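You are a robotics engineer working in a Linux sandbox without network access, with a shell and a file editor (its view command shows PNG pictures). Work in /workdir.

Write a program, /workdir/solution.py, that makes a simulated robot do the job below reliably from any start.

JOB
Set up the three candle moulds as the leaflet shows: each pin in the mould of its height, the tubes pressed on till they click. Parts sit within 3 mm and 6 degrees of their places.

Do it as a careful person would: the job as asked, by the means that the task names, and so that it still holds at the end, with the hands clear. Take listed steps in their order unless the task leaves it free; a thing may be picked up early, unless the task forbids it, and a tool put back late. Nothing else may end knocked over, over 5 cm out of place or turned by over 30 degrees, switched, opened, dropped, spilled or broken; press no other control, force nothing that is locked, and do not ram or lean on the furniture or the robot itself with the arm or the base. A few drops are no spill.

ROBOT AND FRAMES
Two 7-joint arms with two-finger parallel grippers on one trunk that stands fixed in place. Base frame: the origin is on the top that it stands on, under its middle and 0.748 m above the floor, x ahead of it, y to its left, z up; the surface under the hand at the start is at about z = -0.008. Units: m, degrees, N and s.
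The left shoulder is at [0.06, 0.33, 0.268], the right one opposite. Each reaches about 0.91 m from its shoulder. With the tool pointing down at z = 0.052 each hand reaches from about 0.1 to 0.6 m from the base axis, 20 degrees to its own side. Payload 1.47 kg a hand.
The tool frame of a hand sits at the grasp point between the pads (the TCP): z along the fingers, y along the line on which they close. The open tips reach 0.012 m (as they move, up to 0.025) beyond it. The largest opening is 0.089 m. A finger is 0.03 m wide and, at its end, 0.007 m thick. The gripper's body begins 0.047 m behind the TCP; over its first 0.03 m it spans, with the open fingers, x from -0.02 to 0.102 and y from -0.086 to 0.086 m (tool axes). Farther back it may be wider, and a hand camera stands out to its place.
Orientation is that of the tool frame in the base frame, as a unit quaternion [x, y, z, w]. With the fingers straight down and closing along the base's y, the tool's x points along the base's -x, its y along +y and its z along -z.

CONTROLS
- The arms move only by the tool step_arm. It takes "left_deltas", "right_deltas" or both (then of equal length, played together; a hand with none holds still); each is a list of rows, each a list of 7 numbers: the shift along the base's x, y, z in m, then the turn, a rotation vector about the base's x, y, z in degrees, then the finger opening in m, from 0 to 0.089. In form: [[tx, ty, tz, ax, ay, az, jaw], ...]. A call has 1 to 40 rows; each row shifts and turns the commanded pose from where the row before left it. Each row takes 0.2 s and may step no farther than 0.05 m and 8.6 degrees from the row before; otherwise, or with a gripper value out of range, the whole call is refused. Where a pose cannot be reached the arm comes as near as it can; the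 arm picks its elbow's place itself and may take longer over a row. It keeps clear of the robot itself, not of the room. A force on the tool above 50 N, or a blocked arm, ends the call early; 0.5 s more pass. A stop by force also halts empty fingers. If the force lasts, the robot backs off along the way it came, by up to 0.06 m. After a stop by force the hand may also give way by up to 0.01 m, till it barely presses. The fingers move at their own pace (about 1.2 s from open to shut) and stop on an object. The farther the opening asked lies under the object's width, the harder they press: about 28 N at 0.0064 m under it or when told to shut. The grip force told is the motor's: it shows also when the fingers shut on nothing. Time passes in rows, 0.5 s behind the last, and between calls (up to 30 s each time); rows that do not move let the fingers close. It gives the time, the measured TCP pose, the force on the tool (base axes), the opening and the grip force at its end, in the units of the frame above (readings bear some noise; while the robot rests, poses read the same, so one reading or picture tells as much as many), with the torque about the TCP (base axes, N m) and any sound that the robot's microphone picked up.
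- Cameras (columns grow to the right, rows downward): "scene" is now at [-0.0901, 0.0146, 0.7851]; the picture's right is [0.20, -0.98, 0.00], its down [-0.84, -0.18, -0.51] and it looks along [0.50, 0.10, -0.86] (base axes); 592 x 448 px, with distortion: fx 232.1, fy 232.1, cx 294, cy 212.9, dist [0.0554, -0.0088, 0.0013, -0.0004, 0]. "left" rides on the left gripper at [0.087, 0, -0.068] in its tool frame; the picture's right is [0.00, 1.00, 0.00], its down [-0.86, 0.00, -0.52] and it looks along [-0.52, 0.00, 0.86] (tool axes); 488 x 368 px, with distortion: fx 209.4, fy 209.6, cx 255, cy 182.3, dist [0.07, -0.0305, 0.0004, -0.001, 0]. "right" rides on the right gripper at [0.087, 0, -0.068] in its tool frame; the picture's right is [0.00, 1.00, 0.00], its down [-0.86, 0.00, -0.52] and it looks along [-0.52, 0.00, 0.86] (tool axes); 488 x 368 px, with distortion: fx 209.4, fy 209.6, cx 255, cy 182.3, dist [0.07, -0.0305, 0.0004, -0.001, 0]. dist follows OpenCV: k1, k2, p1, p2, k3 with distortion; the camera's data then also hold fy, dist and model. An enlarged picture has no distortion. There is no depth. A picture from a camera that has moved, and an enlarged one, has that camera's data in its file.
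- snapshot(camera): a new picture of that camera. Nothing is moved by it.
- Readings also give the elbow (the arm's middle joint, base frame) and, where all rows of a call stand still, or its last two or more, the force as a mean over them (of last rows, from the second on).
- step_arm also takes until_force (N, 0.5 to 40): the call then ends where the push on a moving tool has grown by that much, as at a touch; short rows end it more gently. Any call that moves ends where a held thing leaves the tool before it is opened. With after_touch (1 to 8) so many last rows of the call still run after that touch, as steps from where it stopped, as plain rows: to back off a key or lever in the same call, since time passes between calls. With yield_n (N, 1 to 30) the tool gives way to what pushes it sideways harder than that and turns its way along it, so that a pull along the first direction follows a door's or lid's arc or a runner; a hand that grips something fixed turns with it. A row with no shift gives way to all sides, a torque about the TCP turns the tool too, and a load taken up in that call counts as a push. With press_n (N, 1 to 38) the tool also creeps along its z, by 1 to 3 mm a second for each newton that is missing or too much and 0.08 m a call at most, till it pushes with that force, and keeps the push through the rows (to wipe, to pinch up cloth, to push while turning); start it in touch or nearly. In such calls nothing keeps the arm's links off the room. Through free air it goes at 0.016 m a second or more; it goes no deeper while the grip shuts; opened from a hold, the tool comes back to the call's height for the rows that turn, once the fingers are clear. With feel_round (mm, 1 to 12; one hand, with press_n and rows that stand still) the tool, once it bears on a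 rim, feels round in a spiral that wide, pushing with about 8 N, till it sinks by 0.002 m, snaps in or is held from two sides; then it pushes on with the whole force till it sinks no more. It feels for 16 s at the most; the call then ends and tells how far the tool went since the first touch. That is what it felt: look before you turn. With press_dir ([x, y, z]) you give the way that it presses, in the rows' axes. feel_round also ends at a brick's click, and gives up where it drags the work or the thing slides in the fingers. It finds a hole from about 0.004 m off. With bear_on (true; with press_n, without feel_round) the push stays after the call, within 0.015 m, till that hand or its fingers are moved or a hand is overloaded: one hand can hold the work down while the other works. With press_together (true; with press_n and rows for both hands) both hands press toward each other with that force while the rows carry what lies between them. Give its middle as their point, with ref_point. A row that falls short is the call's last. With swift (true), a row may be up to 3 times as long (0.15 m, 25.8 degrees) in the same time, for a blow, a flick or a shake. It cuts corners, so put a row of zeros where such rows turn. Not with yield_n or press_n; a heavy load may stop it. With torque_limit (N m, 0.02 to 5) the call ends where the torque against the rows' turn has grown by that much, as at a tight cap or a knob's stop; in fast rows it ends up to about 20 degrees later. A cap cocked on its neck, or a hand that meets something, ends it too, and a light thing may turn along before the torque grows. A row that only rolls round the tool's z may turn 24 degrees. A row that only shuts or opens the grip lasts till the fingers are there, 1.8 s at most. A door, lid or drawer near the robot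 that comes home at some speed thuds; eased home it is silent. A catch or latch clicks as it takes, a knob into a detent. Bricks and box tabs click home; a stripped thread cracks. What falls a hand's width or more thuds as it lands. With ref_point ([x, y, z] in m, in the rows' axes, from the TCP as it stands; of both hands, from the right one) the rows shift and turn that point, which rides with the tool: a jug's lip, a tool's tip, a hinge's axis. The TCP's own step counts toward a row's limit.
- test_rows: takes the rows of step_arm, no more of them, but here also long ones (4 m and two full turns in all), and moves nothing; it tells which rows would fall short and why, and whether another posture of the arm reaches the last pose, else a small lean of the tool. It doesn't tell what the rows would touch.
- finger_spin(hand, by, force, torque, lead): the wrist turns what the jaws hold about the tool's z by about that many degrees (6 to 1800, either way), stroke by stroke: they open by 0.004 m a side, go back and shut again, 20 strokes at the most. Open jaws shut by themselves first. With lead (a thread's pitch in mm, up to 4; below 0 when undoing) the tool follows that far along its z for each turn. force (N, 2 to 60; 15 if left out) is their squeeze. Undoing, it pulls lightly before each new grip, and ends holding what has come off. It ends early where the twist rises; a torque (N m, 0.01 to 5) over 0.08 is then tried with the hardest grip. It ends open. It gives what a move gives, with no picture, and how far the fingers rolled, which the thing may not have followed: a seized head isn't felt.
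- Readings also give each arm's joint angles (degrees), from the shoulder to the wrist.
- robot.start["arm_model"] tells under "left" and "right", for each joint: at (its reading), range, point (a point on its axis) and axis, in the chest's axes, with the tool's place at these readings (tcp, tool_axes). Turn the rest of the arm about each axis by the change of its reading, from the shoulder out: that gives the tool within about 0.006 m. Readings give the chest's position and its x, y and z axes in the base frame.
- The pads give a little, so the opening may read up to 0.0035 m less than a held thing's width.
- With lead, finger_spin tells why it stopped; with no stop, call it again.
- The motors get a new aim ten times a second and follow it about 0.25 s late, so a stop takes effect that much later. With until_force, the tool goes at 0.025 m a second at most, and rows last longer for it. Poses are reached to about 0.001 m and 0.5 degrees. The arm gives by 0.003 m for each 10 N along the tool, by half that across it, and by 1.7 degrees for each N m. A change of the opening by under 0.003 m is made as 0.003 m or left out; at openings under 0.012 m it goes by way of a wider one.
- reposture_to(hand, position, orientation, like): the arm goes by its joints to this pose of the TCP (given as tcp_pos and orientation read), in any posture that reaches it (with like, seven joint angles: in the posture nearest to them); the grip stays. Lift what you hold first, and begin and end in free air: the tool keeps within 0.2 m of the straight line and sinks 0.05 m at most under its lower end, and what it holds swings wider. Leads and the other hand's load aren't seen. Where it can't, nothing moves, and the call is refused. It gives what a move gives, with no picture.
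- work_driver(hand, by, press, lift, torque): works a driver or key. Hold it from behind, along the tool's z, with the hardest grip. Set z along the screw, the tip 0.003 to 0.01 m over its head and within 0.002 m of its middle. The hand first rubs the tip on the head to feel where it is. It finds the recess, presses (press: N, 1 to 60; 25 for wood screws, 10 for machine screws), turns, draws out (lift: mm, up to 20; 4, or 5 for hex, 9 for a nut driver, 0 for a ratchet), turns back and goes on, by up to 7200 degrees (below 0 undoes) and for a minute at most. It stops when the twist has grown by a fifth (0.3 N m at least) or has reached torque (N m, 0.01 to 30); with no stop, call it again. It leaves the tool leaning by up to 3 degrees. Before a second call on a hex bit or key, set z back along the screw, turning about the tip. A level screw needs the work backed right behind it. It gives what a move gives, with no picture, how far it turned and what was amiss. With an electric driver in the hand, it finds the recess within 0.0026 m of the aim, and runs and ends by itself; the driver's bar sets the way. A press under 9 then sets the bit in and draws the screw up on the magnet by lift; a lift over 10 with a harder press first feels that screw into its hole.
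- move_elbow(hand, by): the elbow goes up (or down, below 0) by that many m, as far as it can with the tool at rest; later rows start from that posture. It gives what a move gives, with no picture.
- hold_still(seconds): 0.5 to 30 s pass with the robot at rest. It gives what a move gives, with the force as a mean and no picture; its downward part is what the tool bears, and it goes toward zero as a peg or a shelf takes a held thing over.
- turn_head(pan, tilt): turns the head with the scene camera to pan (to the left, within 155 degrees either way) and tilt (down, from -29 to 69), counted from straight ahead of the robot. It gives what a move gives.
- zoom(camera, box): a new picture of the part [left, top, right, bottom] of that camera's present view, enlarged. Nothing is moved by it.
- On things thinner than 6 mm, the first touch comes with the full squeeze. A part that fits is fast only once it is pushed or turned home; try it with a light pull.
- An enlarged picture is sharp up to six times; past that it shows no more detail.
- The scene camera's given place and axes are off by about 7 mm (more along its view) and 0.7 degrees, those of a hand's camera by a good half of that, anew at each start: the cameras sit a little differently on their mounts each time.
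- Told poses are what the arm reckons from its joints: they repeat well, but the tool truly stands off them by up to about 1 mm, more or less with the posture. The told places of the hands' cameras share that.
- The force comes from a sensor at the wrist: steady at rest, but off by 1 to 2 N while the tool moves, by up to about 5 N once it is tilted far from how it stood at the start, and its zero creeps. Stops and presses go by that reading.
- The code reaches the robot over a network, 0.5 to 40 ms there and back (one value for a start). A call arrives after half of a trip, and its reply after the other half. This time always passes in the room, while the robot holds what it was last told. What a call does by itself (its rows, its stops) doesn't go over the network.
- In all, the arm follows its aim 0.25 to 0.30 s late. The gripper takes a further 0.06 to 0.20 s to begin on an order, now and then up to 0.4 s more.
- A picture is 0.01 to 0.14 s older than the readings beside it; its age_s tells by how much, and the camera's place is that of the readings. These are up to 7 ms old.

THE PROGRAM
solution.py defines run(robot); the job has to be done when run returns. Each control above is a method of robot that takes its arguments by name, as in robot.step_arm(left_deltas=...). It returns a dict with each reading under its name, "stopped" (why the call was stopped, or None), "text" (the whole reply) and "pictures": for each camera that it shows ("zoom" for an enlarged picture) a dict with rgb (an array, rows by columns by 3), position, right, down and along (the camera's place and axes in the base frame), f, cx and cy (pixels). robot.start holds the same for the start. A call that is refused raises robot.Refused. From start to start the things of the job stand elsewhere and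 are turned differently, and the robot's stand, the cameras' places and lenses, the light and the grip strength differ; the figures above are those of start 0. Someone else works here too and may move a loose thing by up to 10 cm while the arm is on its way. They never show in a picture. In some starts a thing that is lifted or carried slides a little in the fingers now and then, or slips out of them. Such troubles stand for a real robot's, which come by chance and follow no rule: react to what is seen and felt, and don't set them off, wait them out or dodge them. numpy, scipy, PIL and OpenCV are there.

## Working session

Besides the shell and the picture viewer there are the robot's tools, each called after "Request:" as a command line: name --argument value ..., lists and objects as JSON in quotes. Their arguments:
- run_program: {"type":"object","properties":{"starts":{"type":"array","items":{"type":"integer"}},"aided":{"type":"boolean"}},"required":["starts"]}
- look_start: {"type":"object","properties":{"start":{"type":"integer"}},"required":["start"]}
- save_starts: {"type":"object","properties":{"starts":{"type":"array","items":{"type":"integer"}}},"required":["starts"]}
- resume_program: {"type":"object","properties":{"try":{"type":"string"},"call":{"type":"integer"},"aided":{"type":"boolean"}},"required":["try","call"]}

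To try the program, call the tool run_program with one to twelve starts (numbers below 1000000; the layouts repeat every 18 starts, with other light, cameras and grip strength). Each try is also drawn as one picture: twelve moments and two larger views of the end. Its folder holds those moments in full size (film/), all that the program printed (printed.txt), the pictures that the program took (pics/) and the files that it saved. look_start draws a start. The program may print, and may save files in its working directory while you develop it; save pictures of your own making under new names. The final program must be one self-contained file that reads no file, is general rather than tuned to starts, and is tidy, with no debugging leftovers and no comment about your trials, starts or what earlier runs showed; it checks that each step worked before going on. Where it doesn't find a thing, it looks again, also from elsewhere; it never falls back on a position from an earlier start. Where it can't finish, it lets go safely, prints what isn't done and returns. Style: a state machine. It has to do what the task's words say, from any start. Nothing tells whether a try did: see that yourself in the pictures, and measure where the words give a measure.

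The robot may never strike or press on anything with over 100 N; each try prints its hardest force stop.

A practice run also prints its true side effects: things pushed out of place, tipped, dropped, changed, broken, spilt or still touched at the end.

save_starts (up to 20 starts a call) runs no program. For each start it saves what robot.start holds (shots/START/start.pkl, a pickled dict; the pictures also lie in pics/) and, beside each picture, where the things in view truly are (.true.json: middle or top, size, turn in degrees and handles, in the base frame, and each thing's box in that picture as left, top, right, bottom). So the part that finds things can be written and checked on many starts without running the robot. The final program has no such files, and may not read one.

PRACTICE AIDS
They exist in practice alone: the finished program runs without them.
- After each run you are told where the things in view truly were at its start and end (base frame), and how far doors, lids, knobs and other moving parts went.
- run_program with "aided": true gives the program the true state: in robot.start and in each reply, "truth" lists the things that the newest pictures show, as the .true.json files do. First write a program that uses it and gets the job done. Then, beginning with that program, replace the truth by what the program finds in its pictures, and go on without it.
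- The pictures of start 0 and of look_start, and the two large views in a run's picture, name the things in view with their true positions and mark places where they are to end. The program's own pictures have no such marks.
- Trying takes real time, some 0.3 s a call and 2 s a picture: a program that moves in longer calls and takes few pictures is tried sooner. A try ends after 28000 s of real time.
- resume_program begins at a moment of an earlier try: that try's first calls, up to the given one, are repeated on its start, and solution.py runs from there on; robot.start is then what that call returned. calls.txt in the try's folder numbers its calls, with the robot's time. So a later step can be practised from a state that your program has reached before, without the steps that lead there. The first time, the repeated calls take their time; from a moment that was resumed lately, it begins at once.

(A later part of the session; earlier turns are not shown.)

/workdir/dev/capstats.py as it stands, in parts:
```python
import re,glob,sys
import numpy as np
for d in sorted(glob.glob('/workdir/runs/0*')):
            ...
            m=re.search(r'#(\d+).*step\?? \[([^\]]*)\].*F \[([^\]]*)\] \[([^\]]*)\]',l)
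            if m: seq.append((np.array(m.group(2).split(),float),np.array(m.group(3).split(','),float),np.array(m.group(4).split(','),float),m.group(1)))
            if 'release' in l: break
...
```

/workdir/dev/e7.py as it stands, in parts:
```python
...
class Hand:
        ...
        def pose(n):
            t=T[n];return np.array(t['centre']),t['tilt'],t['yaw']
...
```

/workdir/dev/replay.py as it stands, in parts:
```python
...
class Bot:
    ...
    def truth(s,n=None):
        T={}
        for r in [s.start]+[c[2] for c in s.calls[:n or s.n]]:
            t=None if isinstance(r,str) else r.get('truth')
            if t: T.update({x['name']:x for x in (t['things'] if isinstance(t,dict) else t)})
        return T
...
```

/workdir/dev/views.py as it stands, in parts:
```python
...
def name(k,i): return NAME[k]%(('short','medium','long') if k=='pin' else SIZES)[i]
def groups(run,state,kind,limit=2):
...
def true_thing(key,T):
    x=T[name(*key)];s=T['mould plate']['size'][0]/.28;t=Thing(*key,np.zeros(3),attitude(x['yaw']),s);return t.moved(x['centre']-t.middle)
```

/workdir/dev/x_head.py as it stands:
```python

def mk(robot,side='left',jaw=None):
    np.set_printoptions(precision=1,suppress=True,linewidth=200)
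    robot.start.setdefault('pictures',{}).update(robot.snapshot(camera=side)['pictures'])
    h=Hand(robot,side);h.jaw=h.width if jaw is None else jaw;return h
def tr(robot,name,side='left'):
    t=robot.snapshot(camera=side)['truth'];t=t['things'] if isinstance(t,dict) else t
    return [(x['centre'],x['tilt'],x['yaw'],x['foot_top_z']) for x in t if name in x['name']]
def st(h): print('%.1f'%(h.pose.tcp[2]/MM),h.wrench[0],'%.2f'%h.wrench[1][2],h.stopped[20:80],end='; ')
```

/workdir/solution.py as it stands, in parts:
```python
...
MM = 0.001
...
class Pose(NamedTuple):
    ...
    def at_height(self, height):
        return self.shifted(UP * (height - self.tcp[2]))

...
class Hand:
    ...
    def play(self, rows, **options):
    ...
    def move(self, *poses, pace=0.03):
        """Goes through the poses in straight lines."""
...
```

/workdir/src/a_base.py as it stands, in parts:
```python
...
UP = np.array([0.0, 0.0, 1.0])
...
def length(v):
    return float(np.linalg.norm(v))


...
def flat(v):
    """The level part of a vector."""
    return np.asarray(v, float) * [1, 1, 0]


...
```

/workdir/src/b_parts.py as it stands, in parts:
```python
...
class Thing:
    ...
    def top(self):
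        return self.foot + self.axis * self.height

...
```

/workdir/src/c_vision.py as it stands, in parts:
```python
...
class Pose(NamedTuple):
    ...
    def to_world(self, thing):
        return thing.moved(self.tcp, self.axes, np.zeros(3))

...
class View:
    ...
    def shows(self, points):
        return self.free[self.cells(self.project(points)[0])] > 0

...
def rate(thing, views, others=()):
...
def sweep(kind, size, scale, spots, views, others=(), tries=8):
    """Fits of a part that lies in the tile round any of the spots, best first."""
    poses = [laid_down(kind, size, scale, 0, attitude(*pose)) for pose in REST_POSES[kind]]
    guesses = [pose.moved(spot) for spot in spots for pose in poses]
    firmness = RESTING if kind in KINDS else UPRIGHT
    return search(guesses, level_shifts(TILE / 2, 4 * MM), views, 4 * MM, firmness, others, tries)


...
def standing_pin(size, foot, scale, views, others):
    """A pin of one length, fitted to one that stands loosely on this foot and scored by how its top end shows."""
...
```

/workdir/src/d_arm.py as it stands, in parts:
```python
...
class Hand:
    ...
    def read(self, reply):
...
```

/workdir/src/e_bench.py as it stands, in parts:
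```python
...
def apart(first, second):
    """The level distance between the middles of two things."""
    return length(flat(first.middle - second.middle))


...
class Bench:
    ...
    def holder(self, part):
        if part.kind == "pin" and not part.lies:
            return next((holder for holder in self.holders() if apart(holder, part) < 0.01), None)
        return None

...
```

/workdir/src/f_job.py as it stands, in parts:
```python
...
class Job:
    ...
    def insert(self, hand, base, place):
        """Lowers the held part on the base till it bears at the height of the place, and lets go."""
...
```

Request:
resume_program --try "040_start129" --call 404 --aided true

```text
start 129: the program ran to its end; ended at 797 s after 36 calls; force stops 0; side effects: cm cap0 is still touched; picture: runs/042_start129/film.png
truly, at the start (base frame, m): mould plate middle [0.254, 0.099, 0.006], turned -49.0 degrees; small mould plug middle [0.364, 0.371, 0.012], turned -96.0 degrees; small centring cap middle [0.229, -0.302, 0.008], turned -95.0 degrees; medium mould plug middle [0.356, 0.294, 0.012], turned -96.0 degrees; medium wick pin middle [0.268, 0.449, 0.042], turned -96.0 degrees; medium centring cap middle [0.236, -0.22, 0.008], turned -95.0 degrees; large mould plug middle [0.372, 0.447, 0.012], turned -96.0 degrees; long wick pin middle [0.262, 0.381, 0.049], turned -96.0 degrees; large centring cap middle [0.243, -0.138, 0.008], turned -95.0 degrees; small mould tube middle [0.295, -0.286, 0.018], turned -29.0 degrees; medium mould tube middle [0.341, -0.146, 0.034], turned -95.0 degrees; large mould tube middle [0.334, -0.228, 0.041], turned -95.0 degrees; leaflet middle [0.564, 0.143, 0.13], turned -92.0 degrees; yellow t-shirt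 middle [0.525, -0.336, 0.032], its own corners (two of the hem, then the upper outer ends) [[0.426, -0.359, 0.001], [0.517, -0.371, -0.001], [0.587, -0.413, 0.002], [0.499, -0.238, -0.001]], the middle of its top edge [0.622, -0.304, 0.008], 23% lying open; tube tray middle [0.285, -0.224, 0.003], turned -95.0 degrees
truly, at the end (base frame, m): mould plate middle [0.254, 0.099, 0.006], turned -49.0 degrees; small mould plug middle [0.188, 0.16, 0.024], turned -91.0 degrees; short wick pin middle [0.192, 0.164, 0.052], turned -121.0 degrees; small centring cap middle [0.194, 0.166, 0.074], turned -48.0 degrees; medium mould plug middle [0.254, 0.099, 0.018], turned -91.0 degrees; medium wick pin middle [0.229, 0.075, 0.019], turned -34.0 degrees; medium centring cap middle [0.236, -0.22, 0.008], turned -95.0 degrees; large mould plug middle [0.314, 0.031, 0.018], turned -16.0 degrees; large centring cap middle [0.243, -0.138, 0.008], turned -95.0 degrees; small mould tube middle [0.19, 0.163, 0.045], turned -115.0 degrees; medium mould tube middle [0.341, -0.146, 0.034], turned -95.0 degrees; large mould tube middle [0.314, 0.031, 0.054], turned -73.0 degrees; plug tray middle [0.32, 0.376, 0.007], turned -96.0 degrees; leaflet middle [0.564, 0.143, 0.13], turned -92.0 degrees; creased cotton square middle [0.489, 0.836, 0.138], its own corners [[0.324, 0.999, 0.139], [0.296, 0.735, 0.138], [0.638, 0.688, 0.141], [0.666, 0.953, 0.139]], 100% lying open; iron heat dial middle [0.136, 0.852, 0.216], turned to 0.0 degrees (shut 0.0, open 270.0)
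truly, parts that move: iron heat dial turns from 0 (shut) to 270 (open) degrees: 0 at the start, 0 to 0 on the way, 0 at the end
95.7 [ 0.3 -0.1 -1.3] 0.00 ; [([0.194, 0.168, 0.074], 1), ([0.193, 0.166, 0.045], 2), ([0.193, 0.167, 0.052], 2)]
(0, 0) [0.2 0.9 6. ] 95.7 [ 0.3 -0.2 -0.3] 0.01 ght hand): the force on the tool changed by as much as was a; 95.8 [ 0.2  0.1 -0.4] 0.00 ; [([0.195, 0.168, 0.074], 1), ([0.193, 0.166, 0.044], 4), ([0.193, 0.167, 0.052], 5)]
(-0.6, -0.4) [-0.6 -0.1  5.6] 95.3 [ 0.9 -0.3 -0.2] 0.01 ght hand): the force on the tool changed by as much as was a; 95.4 [ 0.9 -0.1 -0.3] 0.01 ; [([0.194, 0.168, 0.074], 1), ([0.192, 0.166, 0.044], 4), ([0.193, 0.166, 0.052], 4)]
(-1.2, -0.8) [-1.  -0.1  6.2] 95.9 [ 0.5 -0.1 -0.7] 0.01 ght hand): the force on the tool changed by as much as was a; 95.8 [ 0.4  0.1 -0.6] 0.01 ; [([0.193, 0.167, 0.074], 2), ([0.191, 0.165, 0.044], 4), ([0.192, 0.166, 0.052], 5)]
(-1.8, -1.2) [-2.  -0.9  5.9] 95.6 [ 0.7 -0.5 -0.7] 0.01 ght hand): the force on the tool changed by as much as was a; 95.6 [ 0.6 -0.5 -1. ] 0.02 ; [([0.193, 0.167, 0.074], 3), ([0.191, 0.165, 0.044], 5), ([0.192, 0.166, 0.052], 6)]
(0.6, 0.4) [0.4 0.7 5.5] 95.2 [ 0.3 -0.2 -0.6] 0.01 ght hand): the force on the tool changed by as much as was a; 95.9 [ 0.3 -0.2 -1.1] 0.01 ; [([0.195, 0.167, 0.075], 4), ([0.192, 0.164, 0.044], 8), ([0.193, 0.165, 0.052], 8)]
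(1.2, 0.8) [1.1 1.9 5.8] 95.5 [ 0.5 -0.4 -0.4] 0.01 ght hand): the force on the tool changed by as much as was a; 95.5 [ 0.5 -0.2 -0.8] 0.01 ; [([0.196, 0.17, 0.074], 5), ([0.192, 0.165, 0.044], 10), ([0.193, 0.167, 0.052], 10)]
(-1.2, 0.6) [-1.3  0.1  6.3] 96.0 [ 0.6 -0.3 -0.3] 0.01 ght hand): the force on the tool changed by as much as was a; 96.0 [ 0.6 -0.2 -0.3] 0.01 ; [([0.193, 0.168, 0.075], 5), ([0.19, 0.164, 0.045], 9), ([0.191, 0.165, 0.052], 10)]
(0, -1.4) [-0.2 -1.8  6. ] 95.7 [-0.1  0.   0.2] -0.01 ght hand): the force on the tool changed by as much as was a; 95.7 [0.  0.  0.2] 0.00 ; [([0.194, 0.166, 0.074], 6), ([0.19, 0.163, 0.045], 9), ([0.192, 0.164, 0.052], 10)]
```

```bash
cd /workdir && cat > dev/x_jam.py <<'E'

def run(robot):
    h=mk(robot,'right',0.0)
    p=h.pose
    def T(): print([(x[0],x[1],x[2]) for x in tr(robot,'small','right')[1:]])
    un=h.wrench
    for i in range(4):
        h.play([np.r_[0,0,-1.2*MM,0,0,0],*np.outer([6,6,-6,-6,-6,-6,6,6,0],[0,0,0,0,0,1])]);st(h);T()
    for i in range(2):
        h.play([np.r_[0,0,-1.2*MM,0,0,0],*np.outer([8]*4+[-8]*8+[8]*4+[0],[0,0,0,0,0,1])]);st(h);T()
    h.move(h.pose.at_height(p.tcp[2]+6*MM),pace=.01);st(h);T()
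E
cat src/[a-e]*.py dev/x_head.py dev/x_jam.py > solution.py
```

```text
(no output)
```

Request:
resume_program --try "040_start129" --call 404 --aided true

```text
start 129: the program ran to its end; ended at 798 s after 15 calls; force stops 0; side effects: cm cap0 is still touched; picture: runs/043_start129/film.png
truly, at the start (base frame, m): mould plate middle [0.254, 0.099, 0.006], turned -49.0 degrees; small mould plug middle [0.364, 0.371, 0.012], turned -96.0 degrees; small centring cap middle [0.229, -0.302, 0.008], turned -95.0 degrees; medium mould plug middle [0.356, 0.294, 0.012], turned -96.0 degrees; medium wick pin middle [0.268, 0.449, 0.042], turned -96.0 degrees; medium centring cap middle [0.236, -0.22, 0.008], turned -95.0 degrees; large mould plug middle [0.372, 0.447, 0.012], turned -96.0 degrees; long wick pin middle [0.262, 0.381, 0.049], turned -96.0 degrees; large centring cap middle [0.243, -0.138, 0.008], turned -95.0 degrees; small mould tube middle [0.295, -0.286, 0.018], turned -29.0 degrees; medium mould tube middle [0.341, -0.146, 0.034], turned -95.0 degrees; large mould tube middle [0.334, -0.228, 0.041], turned -95.0 degrees; leaflet middle [0.564, 0.143, 0.13], turned -92.0 degrees; yellow t-shirt middle [0.525, -0.336, 0.032], its own corners (two of the hem, then the upper outer ends) [[0.426, -0.359, 0.001], [0.517, -0.371, -0.001], [0.587, -0.413, 0.002], [0.499, -0.238, -0.001]], the middle of its top edge [0.622, -0.304, 0.008], 23% lying open; tube tray middle [0.285, -0.224, 0.003], turned -95.0 degrees
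truly, at the end (base frame, m): mould plate middle [0.254, 0.099, 0.006], turned -49.0 degrees; small mould plug middle [0.194, 0.169, 0.024], turned -91.0 degrees; short wick pin middle [0.194, 0.168, 0.053], turned -121.0 degrees; small centring cap middle [0.194, 0.167, 0.073], turned -48.0 degrees; medium mould plug middle [0.254, 0.099, 0.018], turned -91.0 degrees; medium wick pin middle [0.229, 0.075, 0.019], turned -34.0 degrees; medium centring cap middle [0.236, -0.22, 0.008], turned -95.0 degrees; large mould plug middle [0.314, 0.031, 0.018], turned -16.0 degrees; large centring cap middle [0.243, -0.138, 0.008], turned -95.0 degrees; small mould tube middle [0.194, 0.168, 0.045], turned -115.0 degrees; medium mould tube middle [0.341, -0.146, 0.034], turned -95.0 degrees; large mould tube middle [0.314, 0.031, 0.054], turned -73.0 degrees; plug tray middle [0.32, 0.376, 0.007], turned -96.0 degrees; leaflet middle [0.564, 0.143, 0.13], turned -92.0 degrees; creased cotton square middle [0.489, 0.836, 0.138], its own corners [[0.324, 0.999, 0.139], [0.296, 0.735, 0.138], [0.638, 0.688, 0.141], [0.666, 0.953, 0.139]], 100% lying open; iron heat dial middle [0.136, 0.852, 0.216], turned to 0.0 degrees (shut 0.0, open 270.0)
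truly, parts that move: iron heat dial turns from 0 (shut) to 270 (open) degrees: 0 at the start, 0 to 0 on the way, 0 at the end
88.8 [ 0.3  0.  -0.6] 0.01 ; [([0.194, 0.167, 0.067], 1, -48.0), ([0.193, 0.167, 0.039], 0, -118.0)]
87.5 [ 0.5 -0.5 -0.3] 0.02 ; [([0.194, 0.168, 0.066], 1, -48.0), ([0.193, 0.167, 0.039], 0, -116.0)]
86.2 [ 0.2 -0.1 -0.8] 0.01 ; [([0.194, 0.167, 0.065], 1, -48.0), ([0.194, 0.168, 0.039], 0, -110.0)]
85.0 [ 0.5 -0.3 -0.5] 0.01 ; [([0.194, 0.167, 0.064], 0, -48.0), ([0.193, 0.168, 0.039], 0, -116.0)]
84.1 [ 0.4 -0.3 -0.8] 0.01 ; [([0.195, 0.167, 0.063], 0, -48.0), ([0.194, 0.168, 0.039], 0, -116.0)]
84.1 [ 0.1 -0.4  2.4] 0.01 ; [([0.195, 0.167, 0.063], 0, -48.0), ([0.194, 0.168, 0.039], 0, -115.0)]
94.3 [ 0.4 -0.2 -1.2] 0.01 ; [([0.194, 0.167, 0.073], 0, -48.0), ([0.194, 0.168, 0.045], 1, -115.0)]
```

```bash
cd /workdir && for d in runs/03[3-9]* runs/040*; do grep -H -B3 "cap is not in its place" $d/log.txt | grep -E "study" | sed 's/  */ /g' | cut -c1-190; done; echo; grep -h "PRINT Setback" runs/03[68]*/log.txt | sed 's/small\|medium\|large//; s/left\|right//; s/\[.*\]//' | sort | uniq -c | sort -rn
```

```text
runs/038_start112/log.txt- study medium cap [314.2 196.5 70.8] tilt 1.7 sc 0.73 err [1.2 0.5 2.8] ttilt 0 spinerr 0.1
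runs/039_start122/log.txt- study large cap [326. 58.9 91.6] tilt 179.4 sc 0.77 err [ 0. -0.1 0.6] ttilt 180 spinerr -0.5
runs/039_start123/log.txt- study small cap [250.7 136.2 64.4] tilt 0.6 sc 0.86 err [-0.3 0.2 0.4] ttilt 0 spinerr 0.2

     16 PRINT Setback in PICK: the  hand does not get to .
      3 PRINT Setback in VERIFY: the  hand does not get to .
      3 PRINT Setback in FIND: the  pin is not to be seen.
      2 PRINT Setback in SURVEY: the views of the plate disagree.
      2 PRINT Setback in PICK: the  tube slipped out of the  hand.
      2 PRINT Setback in PICK: the  plug is not where it was.
      2 PRINT Setback in PICK: the  pin slipped out of the  hand.
      2 PRINT Setback in PICK: the  pin is not where it was.
      2 PRINT Setback in MOUNT: the  pin slipped out of the  hand.
      1 PRINT Setback in WITHDRAW: the  hand has no clear way to .
      1 PRINT Setback in VERIFY: the  cap is not in its place.
      1 PRINT Setback in PICK: the fingers did not get round the  tube.
      1 PRINT Setback in PICK: the fingers did not get round the  plug.
      1 PRINT Setback in PICK: the  tube is not where it was.
      1 PRINT Setback in PICK: the  cap is not where it was.
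      1 PRINT Setback in MOUNT: the  cap has missed its pin.
      1 PRINT Setback in MOUNT: the  cap does not go home.
      1 PRINT Setback in LET_GO: the  arm fell short.
      1 PRINT Setback in HAND_OVER: a swing of the  arm was refused.
```

```bash
cd /workdir && grep -B12 -A22 "cap is not in its place" runs/038_start112/log.txt | sed 's/  */ /g' | cut -c1-150; echo; grep -B3 -A12 "cap is not in its place" runs/039_start123/log.txt | sed 's/  */ /g' | cut -c1-150; sed -i "s/MOUNT ('cap'\"/MOUNT ('\"+K/; s/^import numpy as np/import numpy as np,os;K=os.environ.get('K','cap')/; s/F \\\\\[(\[^\\\\\]\]\*)\\\\\] \\\\\[(\[^\\\\\]\]\*)\\\\\]/F \\\\[([^\\\\]]*)\\\\]()/; s/,np.array(m.group(4).split(','),float)/,0/" dev/capstats.py; K=tube python dev/capstats.py 034 035 036 038 039 040 | awk 'NF>15'
```

```text
 #478 886.7 r step [313.4 195.2 87.9] yaw 71 F [-0.3, 0.1, 0.3] [-0.01, -0.03, 0.01] w 43.7/26 
 #479 887.4 r step [313.4 195.2 88.1] yaw 71 F [-0.4, 0.1, 0.2] [-0.03, -0.05, 0.01] w 43.7/26 
 #480 888.6 r step? [313.3 195.3 87.5] yaw 71 F [-0.5, 0.0, 0.8] [-0.04, -0.05, 0.01] w 43.7/26 TOUCH 
 release -0.3 high
 #481 889.8 r step [313.3 195.3 87.5] yaw 71 F [-0.6, 0.1, 0.3] [-0.02, -0.08, 0.01] w 59.8/0 
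 #482 890.9 r step [312.6 194.5 133.1] yaw 71 F [-0.4, 0.0, 0.2] [-0.01, -0.06, 0.01] w 59.8/0 
== VERIFY ('cap', 1) t 890.9 cpu 205
 #483 893.4 r repo [313.4 195. 124.1] yaw 91 [ 64 28 0 98 0 55 -27] F [0.1, -0.1, 0.3] w 59.8/0 
 #484 zoom r 
 #485 896.2 r repo [312.4 195.4 124.6] yaw -9 [65 28 -1 97 0 55 73] F [-0.4, 0.1, 0.2] w 59.8/0 
 #486 zoom r 
 study medium cap [314.2 196.5 70.8] tilt 1.7 sc 0.73 err [1.2 0.5 2.8] ttilt 0 spinerr 0.1
PRINT Setback in VERIFY: the medium cap is not in its place.
== LET_GO ('cap', 1) t 896.2 cpu 208
 #487 899.4 r step [312.4 194.7 199.1] yaw -9 F [-0.3, 0.2, 0.3] w 59.8/0 
== PICK ('cap', 1) t 899.4 cpu 209
 grasp cost 1.86 spare 16
 #488 903.1 r step [313.1 194.6 222.6] yaw -9 F [-0.5, 0.3, 0.4] w 59.8/0 
 #489 907.6 r repo [ 347.3 -561.5 330.8] yaw 59 [-130 12 100 100 -11 106 -86] F [-0.1, 0.0, 0.6] w 59.8/0 
 #490 911.5 l repo [314.6 196. 200.5] yaw -65 [ 27 -36 0 153 0 62 -37] F [-0.4, 0.9, -0.3] w 49.7/0 
 #491 912.4 l step [314.3 196.8 201.1] yaw -65 F [-0.2, 0.2, -0.1] w 59.5/0 
 #492 zoom l 
 sight medium cap [313.7 195.6 70.6] tilt 1.7 sc 0.67 err [ 0.7 -0.4 2.6] ttilt 0 spinerr -0.7 moved [-0.6 -0.9 -0.2]
 grasp cost 1.85 spare 16
 #493 916.0 l repo [313.6 194.9 135.6] yaw 0 [ 28 -29 0 160 0 49 28] F [-0.3, 0.0, 0.3] w 59.5/0 
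 #494 zoom l 
 sight medium cap [314.4 196.5 70.3] tilt 1.7 sc 0.70 err [1.4 0.5 2.3] ttilt 0 spinerr -0.7 moved [ 0.8 0.8 -0.3]
 sight medium cap [313.3 196.4 68.3] tilt 0.5 sc 0.72 err [0.3 0.4 0.3] ttilt 0 spinerr -0.1 moved [-1.2 -0. -2. ]
 grasp cost 1.81 spare 16
 #495 918.7 l repo [313.8 196.3 133.5] yaw 15 [ 28 -29 -1 161 0 48 43] F [-0.3, 0.1, 0.1] w 59.5/0 
 #496 922.5 l step? [313.1 196.3 88.1] yaw 15 F [-0.3, 0.1, 0.3] w 59.5/0 
 #497 924.5 l step [313. 196.4 88.4] yaw 15 F [0.0, 0.2, 0.4] w 44.4/28 
 #498 925.7 l step [312.7 196.7 118.4] yaw 15 F [0.1, 0.5, 0.0] w 44.4/28 
== MOUNT ('cap', 1) t 925.7 cpu 214
 #499 928.1 l step [311.1 197.4 163.6] yaw 15 F [-0.1, 0.3, 0.0] [-0.05, -0.03, -0.03] w 44.4/27 

 #775 1633.3 r repo [250.5 135.9 121.4] yaw 160 [ 63 14 5 118 -2 48 -91] F [0.1, 0.6, -0.7] w 69.9/0 
 #776 zoom r 
 study small cap [250.7 136.2 64.4] tilt 0.6 sc 0.86 err [-0.3 0.2 0.4] ttilt 0 spinerr 0.2
PRINT Setback in VERIFY: the small cap is not in its place.
== LET_GO ('cap', 0) t 1633.3 cpu 407
 #777 1636.3 r step [251. 136.1 199.9] yaw 160 F [0.3, 0.4, -0.9] w 69.9/0 
== VERIFY ('cap', 0) t 1636.3 cpu 407
 #778 1642.1 r repo [ 347. -561. 330.4] yaw 59 [-130 12 100 100 -11 106 -86] F [0.3, -0.5, -1.0] w 69.9/0 
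 #779 1646.4 l repo [251.1 135.8 121.3] yaw -79 [ 45 -31 1 164 0 47 -34] F [-0.3, 0.0, -0.4] w 57.7/0 
 #780 zoom l 
 #781 1649.3 l repo [251.2 136. 121.6] yaw 21 [ 42 -31 3 164 2 47 64] F [-0.5, -0.3, -0.5] w 57.7/0 
 #782 zoom l 
 study small cap [250.7 136.4 64.6] tilt 0.5 sc 0.83 err [-0.3 0.4 0.6] ttilt 0 spinerr 0.5
== FINAL_CHECK ('cap', 0) t 1649.3 cpu 410
== VERIFY ('cap', 1) t 1649.3 cpu 410
 #783 1654.3 l repo [339.4 112.3 136.5] yaw 21 [ 38 -14 0 148 0 46 59] F [-0.6, 0.1, -0.5] w 57.7/0 
034 84   #310 off [ 0.  -0.6] 0.0/8.9/-0 0.3/9.3/2 0.5/8.9/3 0.2/8.8/2 0.7/6.7/0 0.5/6.2/2 0.3/5.4/1 0.2/4.9/1 0.7/3.0/1 0.8/3.3/-1 0.1/0.0/1
035 83   #249 off [-0.1  0.3] 0.0/8.3/-1 0.4/8.0/2 0.8/7.3/1 0.8/7.2/1 0.6/6.5/1 1.2/5.6/0 1.1/5.0/1 1.0/3.6/1 0.9/3.8/-2 0.6/0.0/0
036 97   #462 off [ 0.1 -0.4] 0.0/8.2/0 0.5/6.9/-0 0.8/6.4/2 0.8/6.0/3 1.8/5.2/3 1.8/5.1/3 2.7/4.8/3 2.7/4.7/3 2.6/4.5/4 2.6/4.4/3 2.5/4.2/3 2.4/4.1/3
038 107   #338 off [ 0.7 -0.4] 0.0/9.1/1 0.1/9.1/3 1.1/7.7/0 1.9/6.9/0 2.1/6.4/1 1.9/5.5/1 2.0/4.3/0 1.9/4.1/0 1.9/0.0/1
039 124   #676 off [0.6 0.3] 0.0/-24.9/-1 0.8/-25.2/1 1.4/-25.1/2 1.3/-25.2/3 1.9/-25.3/2 2.0/-25.4/2 2.4/-25.5/4 3.1/-25.7/3 3.4/-25.7/2 4.8/-25.9/2 5.2/-25.9/0 4.9/-26.4/-0
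039 124   #804 off [0.9 0.4] 0.0/-25.1/0 1.4/-25.1/3 1.4/-25.1/4 1.4/-25.1/4 1.7/-25.0/3 2.8/-25.1/3 3.2/-25.2/3 4.3/-25.4/2 5.5/-25.3/1 5.2/-25.4/1 5.2/-20.0/-0 1.9/-25.2/1
039 124   #879 off [0.3 0.2] 0.0/14.4/0 0.4/14.5/2 0.4/14.5/2 2.6/14.2/3 2.6/14.2/3 2.9/14.3/2 3.2/13.9/2 4.2/13.6/3 4.1/13.7/1 4.6/13.4/1 3.9/19.7/-0 0.5/13.9/1
039 125   #368 off [ 0.9 -0.2] 0.0/6.5/-1 0.8/5.9/0 0.9/4.6/1 1.0/4.4/1 1.2/4.1/2 1.2/3.8/2 2.3/3.1/1 3.1/2.4/1 2.7/2.5/-0 2.4/0.0/-1
```

```bash
cd /workdir && grep -E "PRINT|FAULT|^==|study|^    pin |cand" runs/040_start122/log.txt | sed 's/  */ /g; s/\[ /[/g; s/ cpu.*//' | cut -c1-125 | awk '/PICK \(.pin/{f=1} f' | head -110
```

```text
== PICK ('pin', 1) t 485.6
 pin medium pin [225.2 469.8 35.8] tilt 0.0 sc 0.82 err [0.2 -0.2 0.8] ttilt 0
PRINT Setback in PICK: the medium pin slipped out of the left hand.
== LET_GO ('pin', 1) t 512.3
== FIND ('pin', 1) t 514.1
 pin medium pin [224.1 467.1 35.2] tilt 5.4 sc 0.87 err [0.1 0.1 0.2] ttilt 6
 cand medium pin [224.1 467.1 35.2] tilt 5.4 sc 0.87 err [0.1 0.1 0.2] ttilt 6 new
 cand medium pin [387.7 460.5 1.9] tilt 86.9 sc 0.28 err [163.7 -6.5 -33.1] ttilt 6 new
 cand medium pin [164. 329.3 -2.6] tilt 89.3 sc 0.27 err [-60. -137.7 -37.6] ttilt 6 new
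 pin medium pin [223.9 467. 35.2] tilt 5.5 sc 0.67 err [-0.1 0. 0.2] ttilt 6
 study medium pin [223.9 467. 35.2] tilt 5.5 sc 0.67 err [-0.1 0. 0.2] ttilt 6
== PICK ('pin', 0) t 555.1
 pin small pin [212.1 334.4 28.6] tilt 2.7 sc 0.75 err [0.1 -0.6 0.6] ttilt 3
== MOUNT ('pin', 0) t 594.5
FAULT drop ('pin', 0) [151.2 80.3 124.2]
PRINT Setback in MOUNT: the small pin slipped out of the left hand.
== LET_GO ('pin', 0) t 609.2
== FIND ('pin', 0) t 610.8
 pin small pin [145.9 82.6 40.5] tilt 7.6 sc 0.12 err [49.9 -15.4 38.5] ttilt 106
 pin medium pin [144.9 82.7 47.8] tilt 7.7 sc 0.26
 pin large pin [146. 82.3 55.3] tilt 4.4 sc 0.17
 study medium pin [144.9 82.7 47.8] tilt 7.7 sc 0.26
PRINT Setback in FIND: the small pin is not to be seen.
== LET_GO ('pin', 0) t 625.4
== PICK ('pin', 1) t 627.7
 pin large pin [147.5 87.1 55.7] tilt 8.6 sc 0.21
PRINT Setback in PICK: the medium pin is not in this plug.
== LET_GO ('pin', 1) t 643.1
== FIND ('pin', 1) t 645.6
 pin small pin [149.7 80. 41.4] tilt 4.3 sc 0.15 err [53.7 -18. 39.4] ttilt 106
 pin medium pin [144. 81. 48.5] tilt 8.1 sc 0.37
 pin large pin [146.6 79.8 56. ] tilt 4.0 sc 0.21 err [-69.4 -321.2 14. ] ttilt 3
 cand medium pin [99.1 87.3 -5.7] tilt 89.1 sc 0.39 
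 cand medium pin [144. 81. 48.5] tilt 8.1 sc 0.37 new
 cand medium pin [102.6 96.2 -1.4] tilt 91.5 sc 0.34 new
 cand medium pin [326.1 269.6 -3.4] tilt 89.1 sc 0.32 new
 cand medium pin [321.6 264.1 6.5] tilt 90.7 sc 0.26 new
 pin small pin [145.2 81.1 41.2] tilt 7.5 sc 0.13 err [49.2 -16.9 39.2] ttilt 106
 pin large pin [144.8 80.9 55.9] tilt 5.4 sc 0.23
 study None
 study medium pin [100.4 94.4 0.8] tilt 91.6 sc 0.25
 study medium pin [318.6 267.5 4.5] tilt 70.7 sc 0.33
 pin small pin [149.7 79.6 41.4] tilt 5.2 sc 0.15 err [53.7 -18.4 39.4] ttilt 106
 pin large pin [235.7 71.4 55.2] tilt 4.9 sc 0.16 err [19.7 -329.6 13.2] ttilt 3
 cand medium pin [183.4 -96.9 2. ] tilt 87.7 sc 0.54 err [-40.6 -563.9 -33. ] ttilt 6 new
 cand medium pin [373.5 58.7 1.8] tilt 90.5 sc 0.53 err [149.5 -408.3 -33.2] ttilt 6 
 cand medium pin [372.6 59.5 -2.7] tilt 90.0 sc 0.52 err [148.6 -407.5 -37.7] ttilt 6 
 cand medium pin [179.7 -101. -3.3] tilt 87.1 sc 0.46 err [-44.3 -568. -38.3] ttilt 6 new
 cand medium pin [373.9 57.1 -2.7] tilt 90.1 sc 0.36 err [149.9 -409.9 -37.7] ttilt 6 
 study None
 cand medium pin [302.5 -244.5 -9.4] tilt 90.9 sc 0.31 
 cand medium pin [186.4 -98.8 5.2] tilt 88.8 sc 0.30 new
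 cand medium pin [222. -299.6 -5.1] tilt 95.5 sc 0.27 new
 study medium pin [235. -295.5 -0.7] tilt 96.2 sc 0.26
 pin medium pin [238.6 67. 47.6] tilt 10.1 sc 0.18
 cand medium pin [225.4 -299.2 -0.8] tilt 88.3 sc 0.42 new
 cand medium pin [226.5 -299.2 -0.8] tilt 90.0 sc 0.37 new
 cand medium pin [219. -53.1 -5. ] tilt 94.1 sc 0.26 new
 cand medium pin [227.9 -292.2 5.5] tilt 88.3 sc 0.25 new
 cand medium pin [224.6 -299.4 -3.9] tilt 85.8 sc 0.25 new
 study medium pin [227.3 -61.4 19.2] tilt 106.1 sc 0.26
 study None
 pin medium pin [147.1 86. 48.4] tilt 8.6 sc 0.13
 pin large pin [331. 68.2 55. ] tilt 7.4 sc 0.23
 cand medium pin [101. 89.4 -1.2] tilt 94.8 sc 0.50 
 cand medium pin [163.9 332.7 -6. ] tilt 93.6 sc 0.25 new
 cand medium pin [147.1 86. 48.4] tilt 8.6 sc 0.13 new
 study medium pin [167.2 329.8 4.7] tilt 89.9 sc 0.32
 cand medium pin [371.6 61.9 -7.2] tilt 93.9 sc 0.71 
 cand medium pin [373.9 60.6 -3.7] tilt 95.4 sc 0.69 
 cand medium pin [376.6 59.9 -0.2] tilt 90.1 sc 0.65 
 cand medium pin [371.7 61.8 -7.1] tilt 88.4 sc 0.60 
 cand medium pin [579.6 -199.6 -1.1] tilt 91.7 sc 0.32 new
 study None
 study medium pin [394.6 -92.5 -2.5] tilt 96.6 sc 0.26
 study medium pin [323.4 -287.3 24.8] tilt 111.7 sc 0.29
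 cand medium pin [372.7 60.5 -4.1] tilt 91.2 sc 0.71 err [148.7 -406.5 -39.1] ttilt 6 
 cand medium pin [376.1 58.3 2.8] tilt 89.4 sc 0.44 err [152.1 -408.7 -32.2] ttilt 6 
 cand medium pin [375. 57.2 5.4] tilt 83.5 sc 0.30 err [151. -409.8 -29.6] ttilt 6 
 cand medium pin [375.9 56.9 -2.1] tilt 86.5 sc 0.26 err [151.9 -410.1 -37.1] ttilt 6 new
 study medium pin [375.9 61.6 0.8] tilt 89.4 sc 0.33
 cand medium pin [274. -214.8 -5.4] tilt 88.4 sc 0.31 
 pin large pin [323.5 63.3 55.2] tilt 6.0 sc 0.40 err [107.5 -337.7 13.2] ttilt 3
 cand medium pin [11.5 569.8 -6.4] tilt 90.3 sc 0.33 err [-212.5 102.8 -41.4] ttilt 6 new
 cand medium pin [179.3 481.9 -2.9] tilt 90.3 sc 0.27 err [-44.7 14.9 -37.9] ttilt 6 new
 study None
 study None
PRINT Setback in FIND: the medium pin is not to be seen.
== LET_GO ('pin', 1) t 1289.8
== PICK ('pin', 2) t 1295.4
 pin large pin [216. 400.3 43. ] tilt 3.0 sc 0.75 err [0. -0.7 1. ] ttilt 3
== MOUNT ('pin', 2) t 1311.9
== VERIFY ('pin', 2) t 1333.8
 pin large pin [326.1 64.8 55.6] tilt 2.6 sc 0.63 err [0.1 -0.2 0.6] ttilt 2
 study large pin [326.1 64.8 55.6] tilt 2.6 sc 0.63 err [0.1 -0.2 0.6] ttilt 2
== PICK ('pin', 0) t 1340.3
 pin medium pin [223.3 466.9 34.8] tilt 5.7 sc 0.71 err [-0.7 -0.1 -0.2] ttilt 6
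PRINT Setback in PICK: the small pin is not in this stand.
== LET_GO ('pin', 0) t 1360.9
== PICK ('pin', 1) t 1363.3
 pin small pin [224. 467.2 28.5] tilt 5.5 sc 0.15
 pin medium pin [223.7 466.6 35.7] tilt 5.6 sc 0.70 err [-0.3 -0.4 0.7] ttilt 6
== MOUNT ('pin', 1) t 1392.0
FAULT drop ('pin', 1) [267.1 107.7 135.5]
PRINT Setback in MOUNT: the medium pin slipped out of the left hand.
== LET_GO ('pin', 1) t 1397.1
== FIND ('pin', 0) t 1398.4
 pin small pin [150.7 79.5 41.3] tilt 7.0 sc 0.27 err [54.7 -18.5 39.3] ttilt 106
 cand small pin [217.5 107.6 4.7] tilt 90.6 sc 0.46 err [121.5 9.6 2.7] ttilt 106 new
 cand small pin [183.7 -87.5 2.1] tilt 87.2 sc 0.38 err [87.7 -185.5 0.1] ttilt 106 new
```

```bash
cd /workdir && cat dev/views.py dev/replay.py; cat > /tmp/q.py <<'E'
import re,glob,numpy as np
S={}
for d in sorted(glob.glob('/workdir/runs/0*')):
    if not '034'<=d.split('/')[-1][:3]<='040': continue
    try: L=open(d+'/log.txt').read()
    except: continue
    for blk in re.split(r'\n(?===)',L):
        st=blk[3:7]
        for m in re.finditer(r'    pin \w+ pin .*sc ([\d.-]+) err \[([^\]]*)\]',blk):
            if np.abs(np.array(m.group(2).split(),float)).max()<4: S.setdefault(st,[]).append(float(m.group(1)))
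for k,v in S.items(): print(k,len(v),np.sort(v)[:14],np.median(v))
E
python /tmp/q.py
```

```text
"""groups(run, state, kind) -> list of (key, [View], truth, call numbers), without a replay"""
import sys,re;sys.path.insert(0,'dev')
from replay import *
G={'__name__':'s'};exec(source(),G);globals().update({k:v for k,v in G.items() if k!='__name__'})
NAME={'plug':'%s mould plug','tube':'%s mould tube','cap':'%s centring cap','pin':'%s wick pin'}
def name(k,i): return NAME[k]%(('short','medium','long') if k=='pin' else SIZES)[i]
def groups(run,state,kind,limit=2):
    b=Bot(run,0);me=[];cur=None;out=[]
    for l in open(folder(run)+'/log.txt'):
        if 'mount error' in l:
            v=[float(x) for x in re.findall(r'-?\d+\.?\d*',l)];me.append(np.r_[np.array(v[:3])/1000,np.radians(v[3:])])
        if l.startswith('=='):
            m=re.match(r"== (\w+) \('(\w+)', (\d)",l);cur=None
            if m and m[1]==state and m[2]==kind: cur=((kind,int(m[3])),[]);out.append(cur)
        m=re.match(r'\s+#(\d+) zoom (\w)',l)
        if m and cur: cur[1].append((int(m[1]),m[2]))
    for key,calls in out:
        views=[]
        for n,h in calls[:limit]:
            side={'l':'left','r':'right'}[h];r=unpack(b.calls[n-1][2]);q=next(c[2] for c in b.calls[n-1::-1] if not isinstance(c[2],str) and side+'_tcp_pos' in c[2])
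            views.append(View(r['pictures']['zoom'],me[-2:][h=='r'],Pose(np.array(q[side+'_tcp_pos']),Rotation.from_quat(q[side+'_orientation']).as_matrix()),q[side+'_grip_width']))
        if views: yield key,views,b.truth(calls[0][0]),[n for n,_ in calls]
def true_thing(key,T):
    x=T[name(*key)];s=T['mould plate']['size'][0]/.28;t=Thing(*key,np.zeros(3),attitude(x['yaw']),s);return t.moved(x['centre']-t.middle)
"""replay(run, upto, src=None): re-run the run's own program (or the current src) on its recorded replies; stops before call upto+1. Returns (globals, job, robot)."""
import pickle, glob, cv2, numpy as np, sys
np.set_printoptions(precision=1, suppress=True, linewidth=200)
class Stop(BaseException): pass
class Refused(Exception): pass
def unpack(r):
    r=dict(r);r['pictures']={c:dict(p,rgb=cv2.imdecode(p['rgb'],-1)) for c,p in r.get('pictures',{}).items()};return r
def folder(run): return sorted(glob.glob(f'/workdir/runs/*{run}'))[-1]
class Bot:
    Refused=Refused
    def __init__(s,run,upto):
        d=pickle.load(open(folder(run)+'/rec.pkl','rb'));s.start=unpack(d['start']);s.calls=d['calls'];s.n=0;s.upto=upto
    def truth(s,n=None):
        T={}
        for r in [s.start]+[c[2] for c in s.calls[:n or s.n]]:
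            t=None if isinstance(r,str) else r.get('truth')
            if t: T.update({x['name']:x for x in (t['things'] if isinstance(t,dict) else t)})
        return T
    def __getattr__(s,m):
        def call(**k):
            if s.n>=s.upto: raise Stop
            mm,kk,r=s.calls[s.n]
            if mm!=m: print('DIVERGED at',s.n+1,m,mm);raise Stop
            s.n+=1
            if isinstance(r,str): raise Refused(r)
            return unpack(r)
        return call
def source(run=None):
    return open(folder(run)+'/solution.py').read().split('# =======================')[0] if run else ''.join(open(f).read() for f in sorted(glob.glob('/workdir/src/*.py')))
def replay(run,upto,current=False,prepare=None):
    G={'__name__':'sol'};exec(source(None if current else run),G)
    if prepare: prepare(G)
    bot=Bot(run,upto);job=G['Job'](bot)
    try: job.run()
    except Stop:
        tb=sys.exc_info()[2];bot.frames={}
        while tb: bot.frames[tb.tb_frame.f_code.co_name]=tb.tb_frame.f_locals;tb=tb.tb_next
    return G,job,bot
SURV 131 [0.14 0.14 0.16 0.23 0.24 0.25 0.25 0.26 0.28 0.29 0.3  0.31 0.32 0.32] 0.5
PICK 139 [0.41 0.48 0.5  0.55 0.57 0.58 0.59 0.61 0.61 0.61 0.61 0.61 0.62 0.62] 0.76
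VERI 125 [0.41 0.47 0.49 0.56 0.58 0.58 0.59 0.61 0.61 0.63 0.64 0.65 0.65 0.65] 0.79
FIND 25 [0.24 0.27 0.47 0.51 0.53 0.55 0.62 0.64 0.67 0.67 0.71 0.71 0.71 0.73] 0.71
MOUN 124 [-0.06 -0.03  0.04  0.1   0.2   0.23  0.23  0.23  0.24  0.26  0.27  0.28
  0.28  0.29] 0.41
```

```bash
cd /workdir && cat > /tmp/q.py <<'E'
import sys;sys.path.insert(0,'dev')
from views import *
import re
def both(holder,views):
    floor=holder.to_world(UP*7*MM);o=[]
    for size in range(3):
        p=standing_pin(size,floor,holder.scale,views,[holder]);o.append('%.2f/%.2f'%(p.score,rate(p,views,[holder])))
    return ' '.join(o)
for run in ['039_start120','039_start121','039_start122','039_start123','039_start124','039_start125','040_start121','040_start122','040_start126','040_start127','040_start128','040_start129']:
    for st in ('VERIFY','FIND'):
        seen=set()
        for key,views,T,calls in groups(run,st,'pin',3):
            if (key in seen) or name('plug',key[1]) not in T: continue
            views=views[-2:] if st=='FIND' else views[:2]
            plug=true_thing(('plug',key[1]),T)
            if len(views)<2 or not all(v.shows(plug.top[None])[0] and length(v.eye-plug.top)<.28 for v in views): continue
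            seen.add(key)
            there=[i for i in range(3) if name('pin',i) in T and length(flat(np.array(T[name('pin',i)]['centre'])-plug.foot))<.008 and T[name('pin',i)]['tilt']%180<15]
            print(run[:3],run[-3:],st[0],calls[0],there,both(plug,views),flush=True)
E
timeout 560 python /tmp/q.py 2>&1 | sort -k5,5 | awk '{printf "%s | ", $0; if(NR%2==0)print ""}'
```

```text
039 121 V 163 [0] 0.75/0.62 -0.00/0.48 -0.01/0.40 | 039 122 V 303 [0] 0.78/0.53 0.00/0.41 -0.00/0.36 | 
039 123 V 244 [0] 0.87/0.60 -0.00/0.44 0.00/0.38 | 039 124 V 624 [0] 0.75/0.57 0.05/0.43 -0.02/0.38 | 
039 125 F 219 [0] 0.52/0.50 0.03/0.43 -0.00/0.36 | 039 125 V 225 [0] 0.59/0.43 0.00/0.31 -0.00/0.28 | 
040 121 V 169 [0] 0.81/0.62 0.00/0.49 0.00/0.40 | 040 127 V 158 [0] 0.83/0.60 -0.05/0.47 0.05/0.42 | 
040 129 F 169 [0] 0.76/0.57 0.00/0.42 0.00/0.36 | 040 129 V 177 [0] 0.84/0.61 0.00/0.46 -0.00/0.40 | 
039 120 V 354 [1] 0.26/0.38 0.68/0.45 -0.16/0.37 | 039 121 V 239 [1] -0.09/0.62 0.85/0.66 -0.00/0.55 | 
039 124 V 246 [1] -0.07/0.49 0.76/0.56 0.05/0.47 | 040 126 V 450 [1] -0.31/0.55 0.83/0.62 0.00/0.50 | 
039 120 F 378 [2] 0.15/0.42 0.07/0.46 0.62/0.53 | 039 120 V 386 [2] -0.06/0.42 0.19/0.50 0.63/0.53 | 
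039 122 V 338 [2] 0.04/0.48 0.00/0.54 0.71/0.57 | 039 123 V 535 [2] -0.19/0.54 -0.02/0.60 0.67/0.61 | 
039 125 V 287 [2] -0.02/0.51 0.12/0.59 0.67/0.63 | 040 122 V 516 [2] 0.04/0.47 0.09/0.53 0.62/0.56 | 
040 127 V 251 [2] -0.02/0.54 0.09/0.56 0.60/0.59 | 040 129 V 221 [2] -0.18/0.40 0.02/0.50 0.78/0.56 | 
039 120 F 219 [] -0.00/0.12 -0.01/0.09 0.00/0.09 | 039 121 F 180 [] 0.00/0.20 -0.04/0.17 0.21/0.17 | 
039 122 F 196 [] 0.00/0.04 0.00/0.03 -0.00/0.04 | 039 122 F 238 [] 0.00/0.05 0.00/0.04 0.00/0.03 | 
039 122 V 381 [] -0.14/0.52 0.84/0.63 0.00/0.50 | 039 123 F 169 [] -0.00/0.07 -0.00/0.04 -0.00/0.04 | 
039 123 F 262 [] 0.00/0.05 0.00/0.04 -0.00/0.03 | 039 123 F 332 [] -0.00/0.05 -0.00/0.08 0.00/0.05 | 
039 123 V 315 [] -0.10/0.57 0.82/0.66 0.00/0.51 | 039 124 F 194 [] -0.00/0.06 0.04/0.06 0.01/0.05 | 
039 124 F 263 [] 0.01/0.05 0.05/0.08 -0.03/0.05 | 039 124 F 293 [] -0.00/0.06 -0.00/0.04 -0.00/0.03 | 
039 125 F 244 [] 0.00/0.04 0.00/0.04 0.00/0.05 | 039 125 V 334 [] -0.02/0.50 0.66/0.55 -0.00/0.43 | 
040 121 F 185 [] -0.00/0.05 -0.02/0.04 0.00/0.05 | 040 121 V 457 [] -0.00/0.52 -0.16/0.58 0.82/0.68 | 
040 121 V 539 [] -0.07/0.53 0.84/0.62 0.01/0.52 | 040 122 F 295 [] 0.08/0.17 0.24/0.19 0.14/0.16 | 
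040 126 F 174 [] 0.31/0.23 0.13/0.21 0.00/0.17 | 040 126 F 248 [] 0.00/0.06 -0.00/0.04 -0.00/0.04 | 
040 126 F 467 [] -0.00/0.06 -0.00/0.04 -0.00/0.04 | 040 126 V 193 [] 0.11/0.15 0.00/0.13 0.00/0.11 | 
040 126 V 560 [] -0.28/0.52 -0.07/0.59 0.79/0.66 | 040 127 V 228 [] -0.16/0.58 0.79/0.69 -0.00/0.53 | 
040 128 F 165 [] 0.10/0.22 0.18/0.24 0.17/0.23 | 040 128 F 382 [] 0.07/0.07 0.12/0.10 -0.02/0.10 | 
040 128 V 332 [] 0.84/0.65 0.01/0.48 0.00/0.40 | 040 128 V 439 [] -0.22/0.52 -0.01/0.61 0.79/0.69 | 
040 128 V 479 [] -0.00/0.57 0.83/0.68 0.01/0.54 | 040 129 F 195 [] 0.22/0.11 0.12/0.10 0.14/0.11 | 
```

```bash
cd /workdir && python - <<'E'
s=open('dev/views.py').read()
s=s.replace("            if m and m[1]==state","            if state=='SURVEY' and l.startswith('== SURVEY'): cur=(None,[]);out[:]=[cur]\n            if m and m[1]==state").replace("for n,h in calls[:limit]:","for n,h in calls[:limit] if limit>0 else calls[limit:]:").replace("b.truth(calls[0][0])","b.truth(calls[0 if limit>0 else -1][0])")
open('dev/views.py','w').write(s)
E
cat > /tmp/q.py <<'E'
import sys;sys.path.insert(0,'dev')
from views import *
import glob
for st,lim in (('SURVEY',-3),('PICK',2)):
  out=[]
  for run in [d.split('/')[-1] for d in sorted(glob.glob('runs/03[68]*'))]:
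        for key,views,T,calls in groups(run,st,'pin',lim):
          for i in ([key[1]] if key else range(3)):
            x=T.get(name('pin',i))
            if not x or x['tilt']>10 or len(views)<2: continue
            t=true_thing(('pin',i),T)
            stand=sweep('stand',0,t.scale,[t.foot],views,tries=3)[0]
            if apart(stand,t)>.01: continue
            p=standing_pin(i,stand.foot,t.scale,views,[stand]);out.append((round(rate(p,views,[stand]),2),round(p.score,2)))
  print(st,len(out),[(a,float(b)) for a,b in sorted(out)[:14]],flush=True)
E
timeout 570 python /tmp/q.py 2>&1
```

```text
SURVEY 60 [(0.27, 0.36), (0.27, 0.46), (0.28, 0.31), (0.28, 0.43), (0.3, 0.17), (0.3, 0.26), (0.3, 0.35), (0.31, 0.29), (0.31, 0.41), (0.31, 0.45), (0.31, 0.53), (0.32, 0.34), (0.32, 0.44), (0.32, 0.44)]
PICK 62 [(0.33, 0.71), (0.38, 0.64), (0.38, 0.7), (0.41, 0.68), (0.42, 0.51), (0.42, 0.77), (0.43, 0.72), (0.43, 0.75), (0.44, 0.61), (0.44, 0.65), (0.44, 0.72), (0.45, 0.7), (0.45, 0.73), (0.47, 0.71)]
```

```bash
cd /workdir && grep -E "PRINT|FAULT|^==|study|cand" runs/040_start122/log.txt | sed 's/  */ /g; s/\[ /[/g; s/ cpu.*//' | cut -c1-105 | awk '/t 1398.4/{f=1} f' | grep -E "PRINT|^==|\[(9[0-9]|10[0-9]|2[12][0-9])\.[0-9]? (8|9|10|11)[0-9]\." | head -60; ls runs/040_start122/film
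```

```text
== FIND ('pin', 0) t 1398.4
 cand small pin [217.5 107.6 4.7] tilt 90.6 sc 0.46 err [121.5 9.6 2.7] ttilt 106 new
 study small pin [220.2 106.2 -0. ] tilt 98.1 sc 0.51
== PICK ('pin', 0) t 1478.4
 study small pin [218.4 108.4 2.6] tilt 96.1 sc 0.43 err [122.4 10.4 0.6] ttilt 106
PRINT Setback in PICK: the small pin is not where it was.
== LET_GO ('pin', 0) t 1504.7
== FIND ('pin', 0) t 1506.4
 cand small pin [220.8 107.7 3.8] tilt 90.9 sc 0.39 err [124.8 9.7 1.8] ttilt 106 new
 cand small pin [100.3 96. -4. ] tilt 90.4 sc 0.36 err [4.3 -2. -6. ] ttilt 106 new
 cand small pin [97.2 97.5 4.6] tilt 92.0 sc 0.33 err [1.2 -0.5 2.6] ttilt 106 new
 cand small pin [97.3 97.5 4.6] tilt 92.1 sc 0.33 err [1.3 -0.5 2.6] ttilt 106 new
 cand small pin [222.4 107.7 3.9] tilt 89.2 sc 0.29 err [126.4 9.7 1.9] ttilt 106 new
 study small pin [219. 107.5 3.4] tilt 87.1 sc 0.53
== PICK ('pin', 0) t 1549.0
PRINT Setback in PICK: the small pin is not where it was.
== LET_GO ('pin', 0) t 1564.1
== FIND ('pin', 1) t 1565.9
 cand medium pin [219.3 107.7 4.7] tilt 90.8 sc 0.55 err [0.3 -0.3 1.7] ttilt 90 new
 cand medium pin [99.3 85.1 -3.2] tilt 90.2 sc 0.48 err [-119.7 -22.9 -6.2] ttilt 90 
== PICK ('pin', 1) t 1623.0
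PRINT Setback in PICK: the medium pin is not where it was.
== LET_GO ('pin', 1) t 1640.2
== FIND ('pin', 0) t 1642.1
 cand small pin [96.6 97.7 5.4] tilt 92.6 sc 0.31 err [0.6 -0.3 3.4] ttilt 106 new
 cand small pin [96.6 97.7 5.4] tilt 92.6 sc 0.31 err [0.6 -0.3 3.4] ttilt 106 new
 cand small pin [100. 96.1 -2.9] tilt 90.0 sc 0.30 err [4. -1.9 -4.9] ttilt 106 new
 cand small pin [221.8 107.6 4.2] tilt 88.9 sc 0.30 err [125.8 9.6 2.2] ttilt 106 new
 cand small pin [221.8 107.6 4.2] tilt 91.1 sc 0.30 err [125.8 9.6 2.2] ttilt 106 new
 study small pin [96.2 97.5 2.4] tilt 107.7 sc 0.55 err [0.2 -0.5 0.4] ttilt 106
== PICK ('pin', 0) t 1693.3
PRINT Setback in PICK: the small pin is not where it was.
== LET_GO ('pin', 0) t 1712.5
== FIND ('pin', 1) t 1714.6
 cand medium pin [220.5 107.5 4.4] tilt 90.9 sc 0.57 err [1.5 -0.5 1.4] ttilt 90 new
 cand medium pin [218.1 106.8 1. ] tilt 87.9 sc 0.43 err [-0.9 -1.2 -2. ] ttilt 90 new
 cand medium pin [219.5 107.4 0.6] tilt 87.9 sc 0.62 err [0.5 -0.6 -2.4] ttilt 90 new
 cand medium pin [218.6 107.4 4.8] tilt 90.7 sc 0.62 err [-0.4 -0.6 1.8] ttilt 90 new
 cand medium pin [100.5 87.8 -1.1] tilt 95.1 sc 0.51 err [-118.5 -20.2 -4.1] ttilt 90 
PRINT Setback in FIND: the medium pin is not to be seen.
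== LET_GO ('pin', 1) t 2421.5
== FIND ('pin', 0) t 2426.7
 cand small pin [98.8 97.2 -1.8] tilt 96.9 sc 0.56 err [2.8 -0.8 -3.8] ttilt 106 new
 cand small pin [96.6 97.4 1.5] tilt 95.4 sc 0.53 err [0.6 -0.6 -0.5] ttilt 106 new
 study small pin [98.6 95. -0.3] tilt 95.9 sc 0.47 err [2.6 -3. -2.3] ttilt 106
== PICK ('pin', 0) t 2486.5
PRINT Setback in PICK: the left hand does not get to [0.1 0.2 0.1].
== LET_GO ('pin', 0) t 2528.3
== PICK ('pin', 0) t 2529.2
PRINT Setback in PICK: the right hand does not get to [0.1 0.2 0.1].
== LET_GO ('pin', 0) t 2529.2
== PICK ('pin', 0) t 2531.2
PRINT Setback in PICK: the left hand does not get to [0.1 0.2 0.1].
== LET_GO ('pin', 0) t 2542.9
== FIND ('pin', 1) t 2545.3
 cand medium pin [218.1 107.6 4.2] tilt 92.7 sc 0.59 err [-0.9 -0.4 1.2] ttilt 90 new
 cand medium pin [218.4 107.4 4.2] tilt 88.6 sc 0.62 err [-0.6 -0.6 1.2] ttilt 90 new
 cand medium pin [220.4 107.3 -1.3] tilt 88.4 sc 0.59 err [1.4 -0.7 -4.3] ttilt 90 new
 cand medium pin [101. 89.2 -1.4] tilt 95.0 sc 0.53 err [-118. -18.8 -4.4] ttilt 90 
 cand medium pin [219.7 107.2 -2.2] tilt 88.8 sc 0.51 err [0.7 -0.8 -5.2] ttilt 90 new
00_0s.png
01_82s.png
02_165s.png
03_323s.png
04_508s.png
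05_932s.png
06_1170s.png
07_1629s.png
08_2034s.png
09_2775s.png
10_3292s.png
11_3482s.png
```

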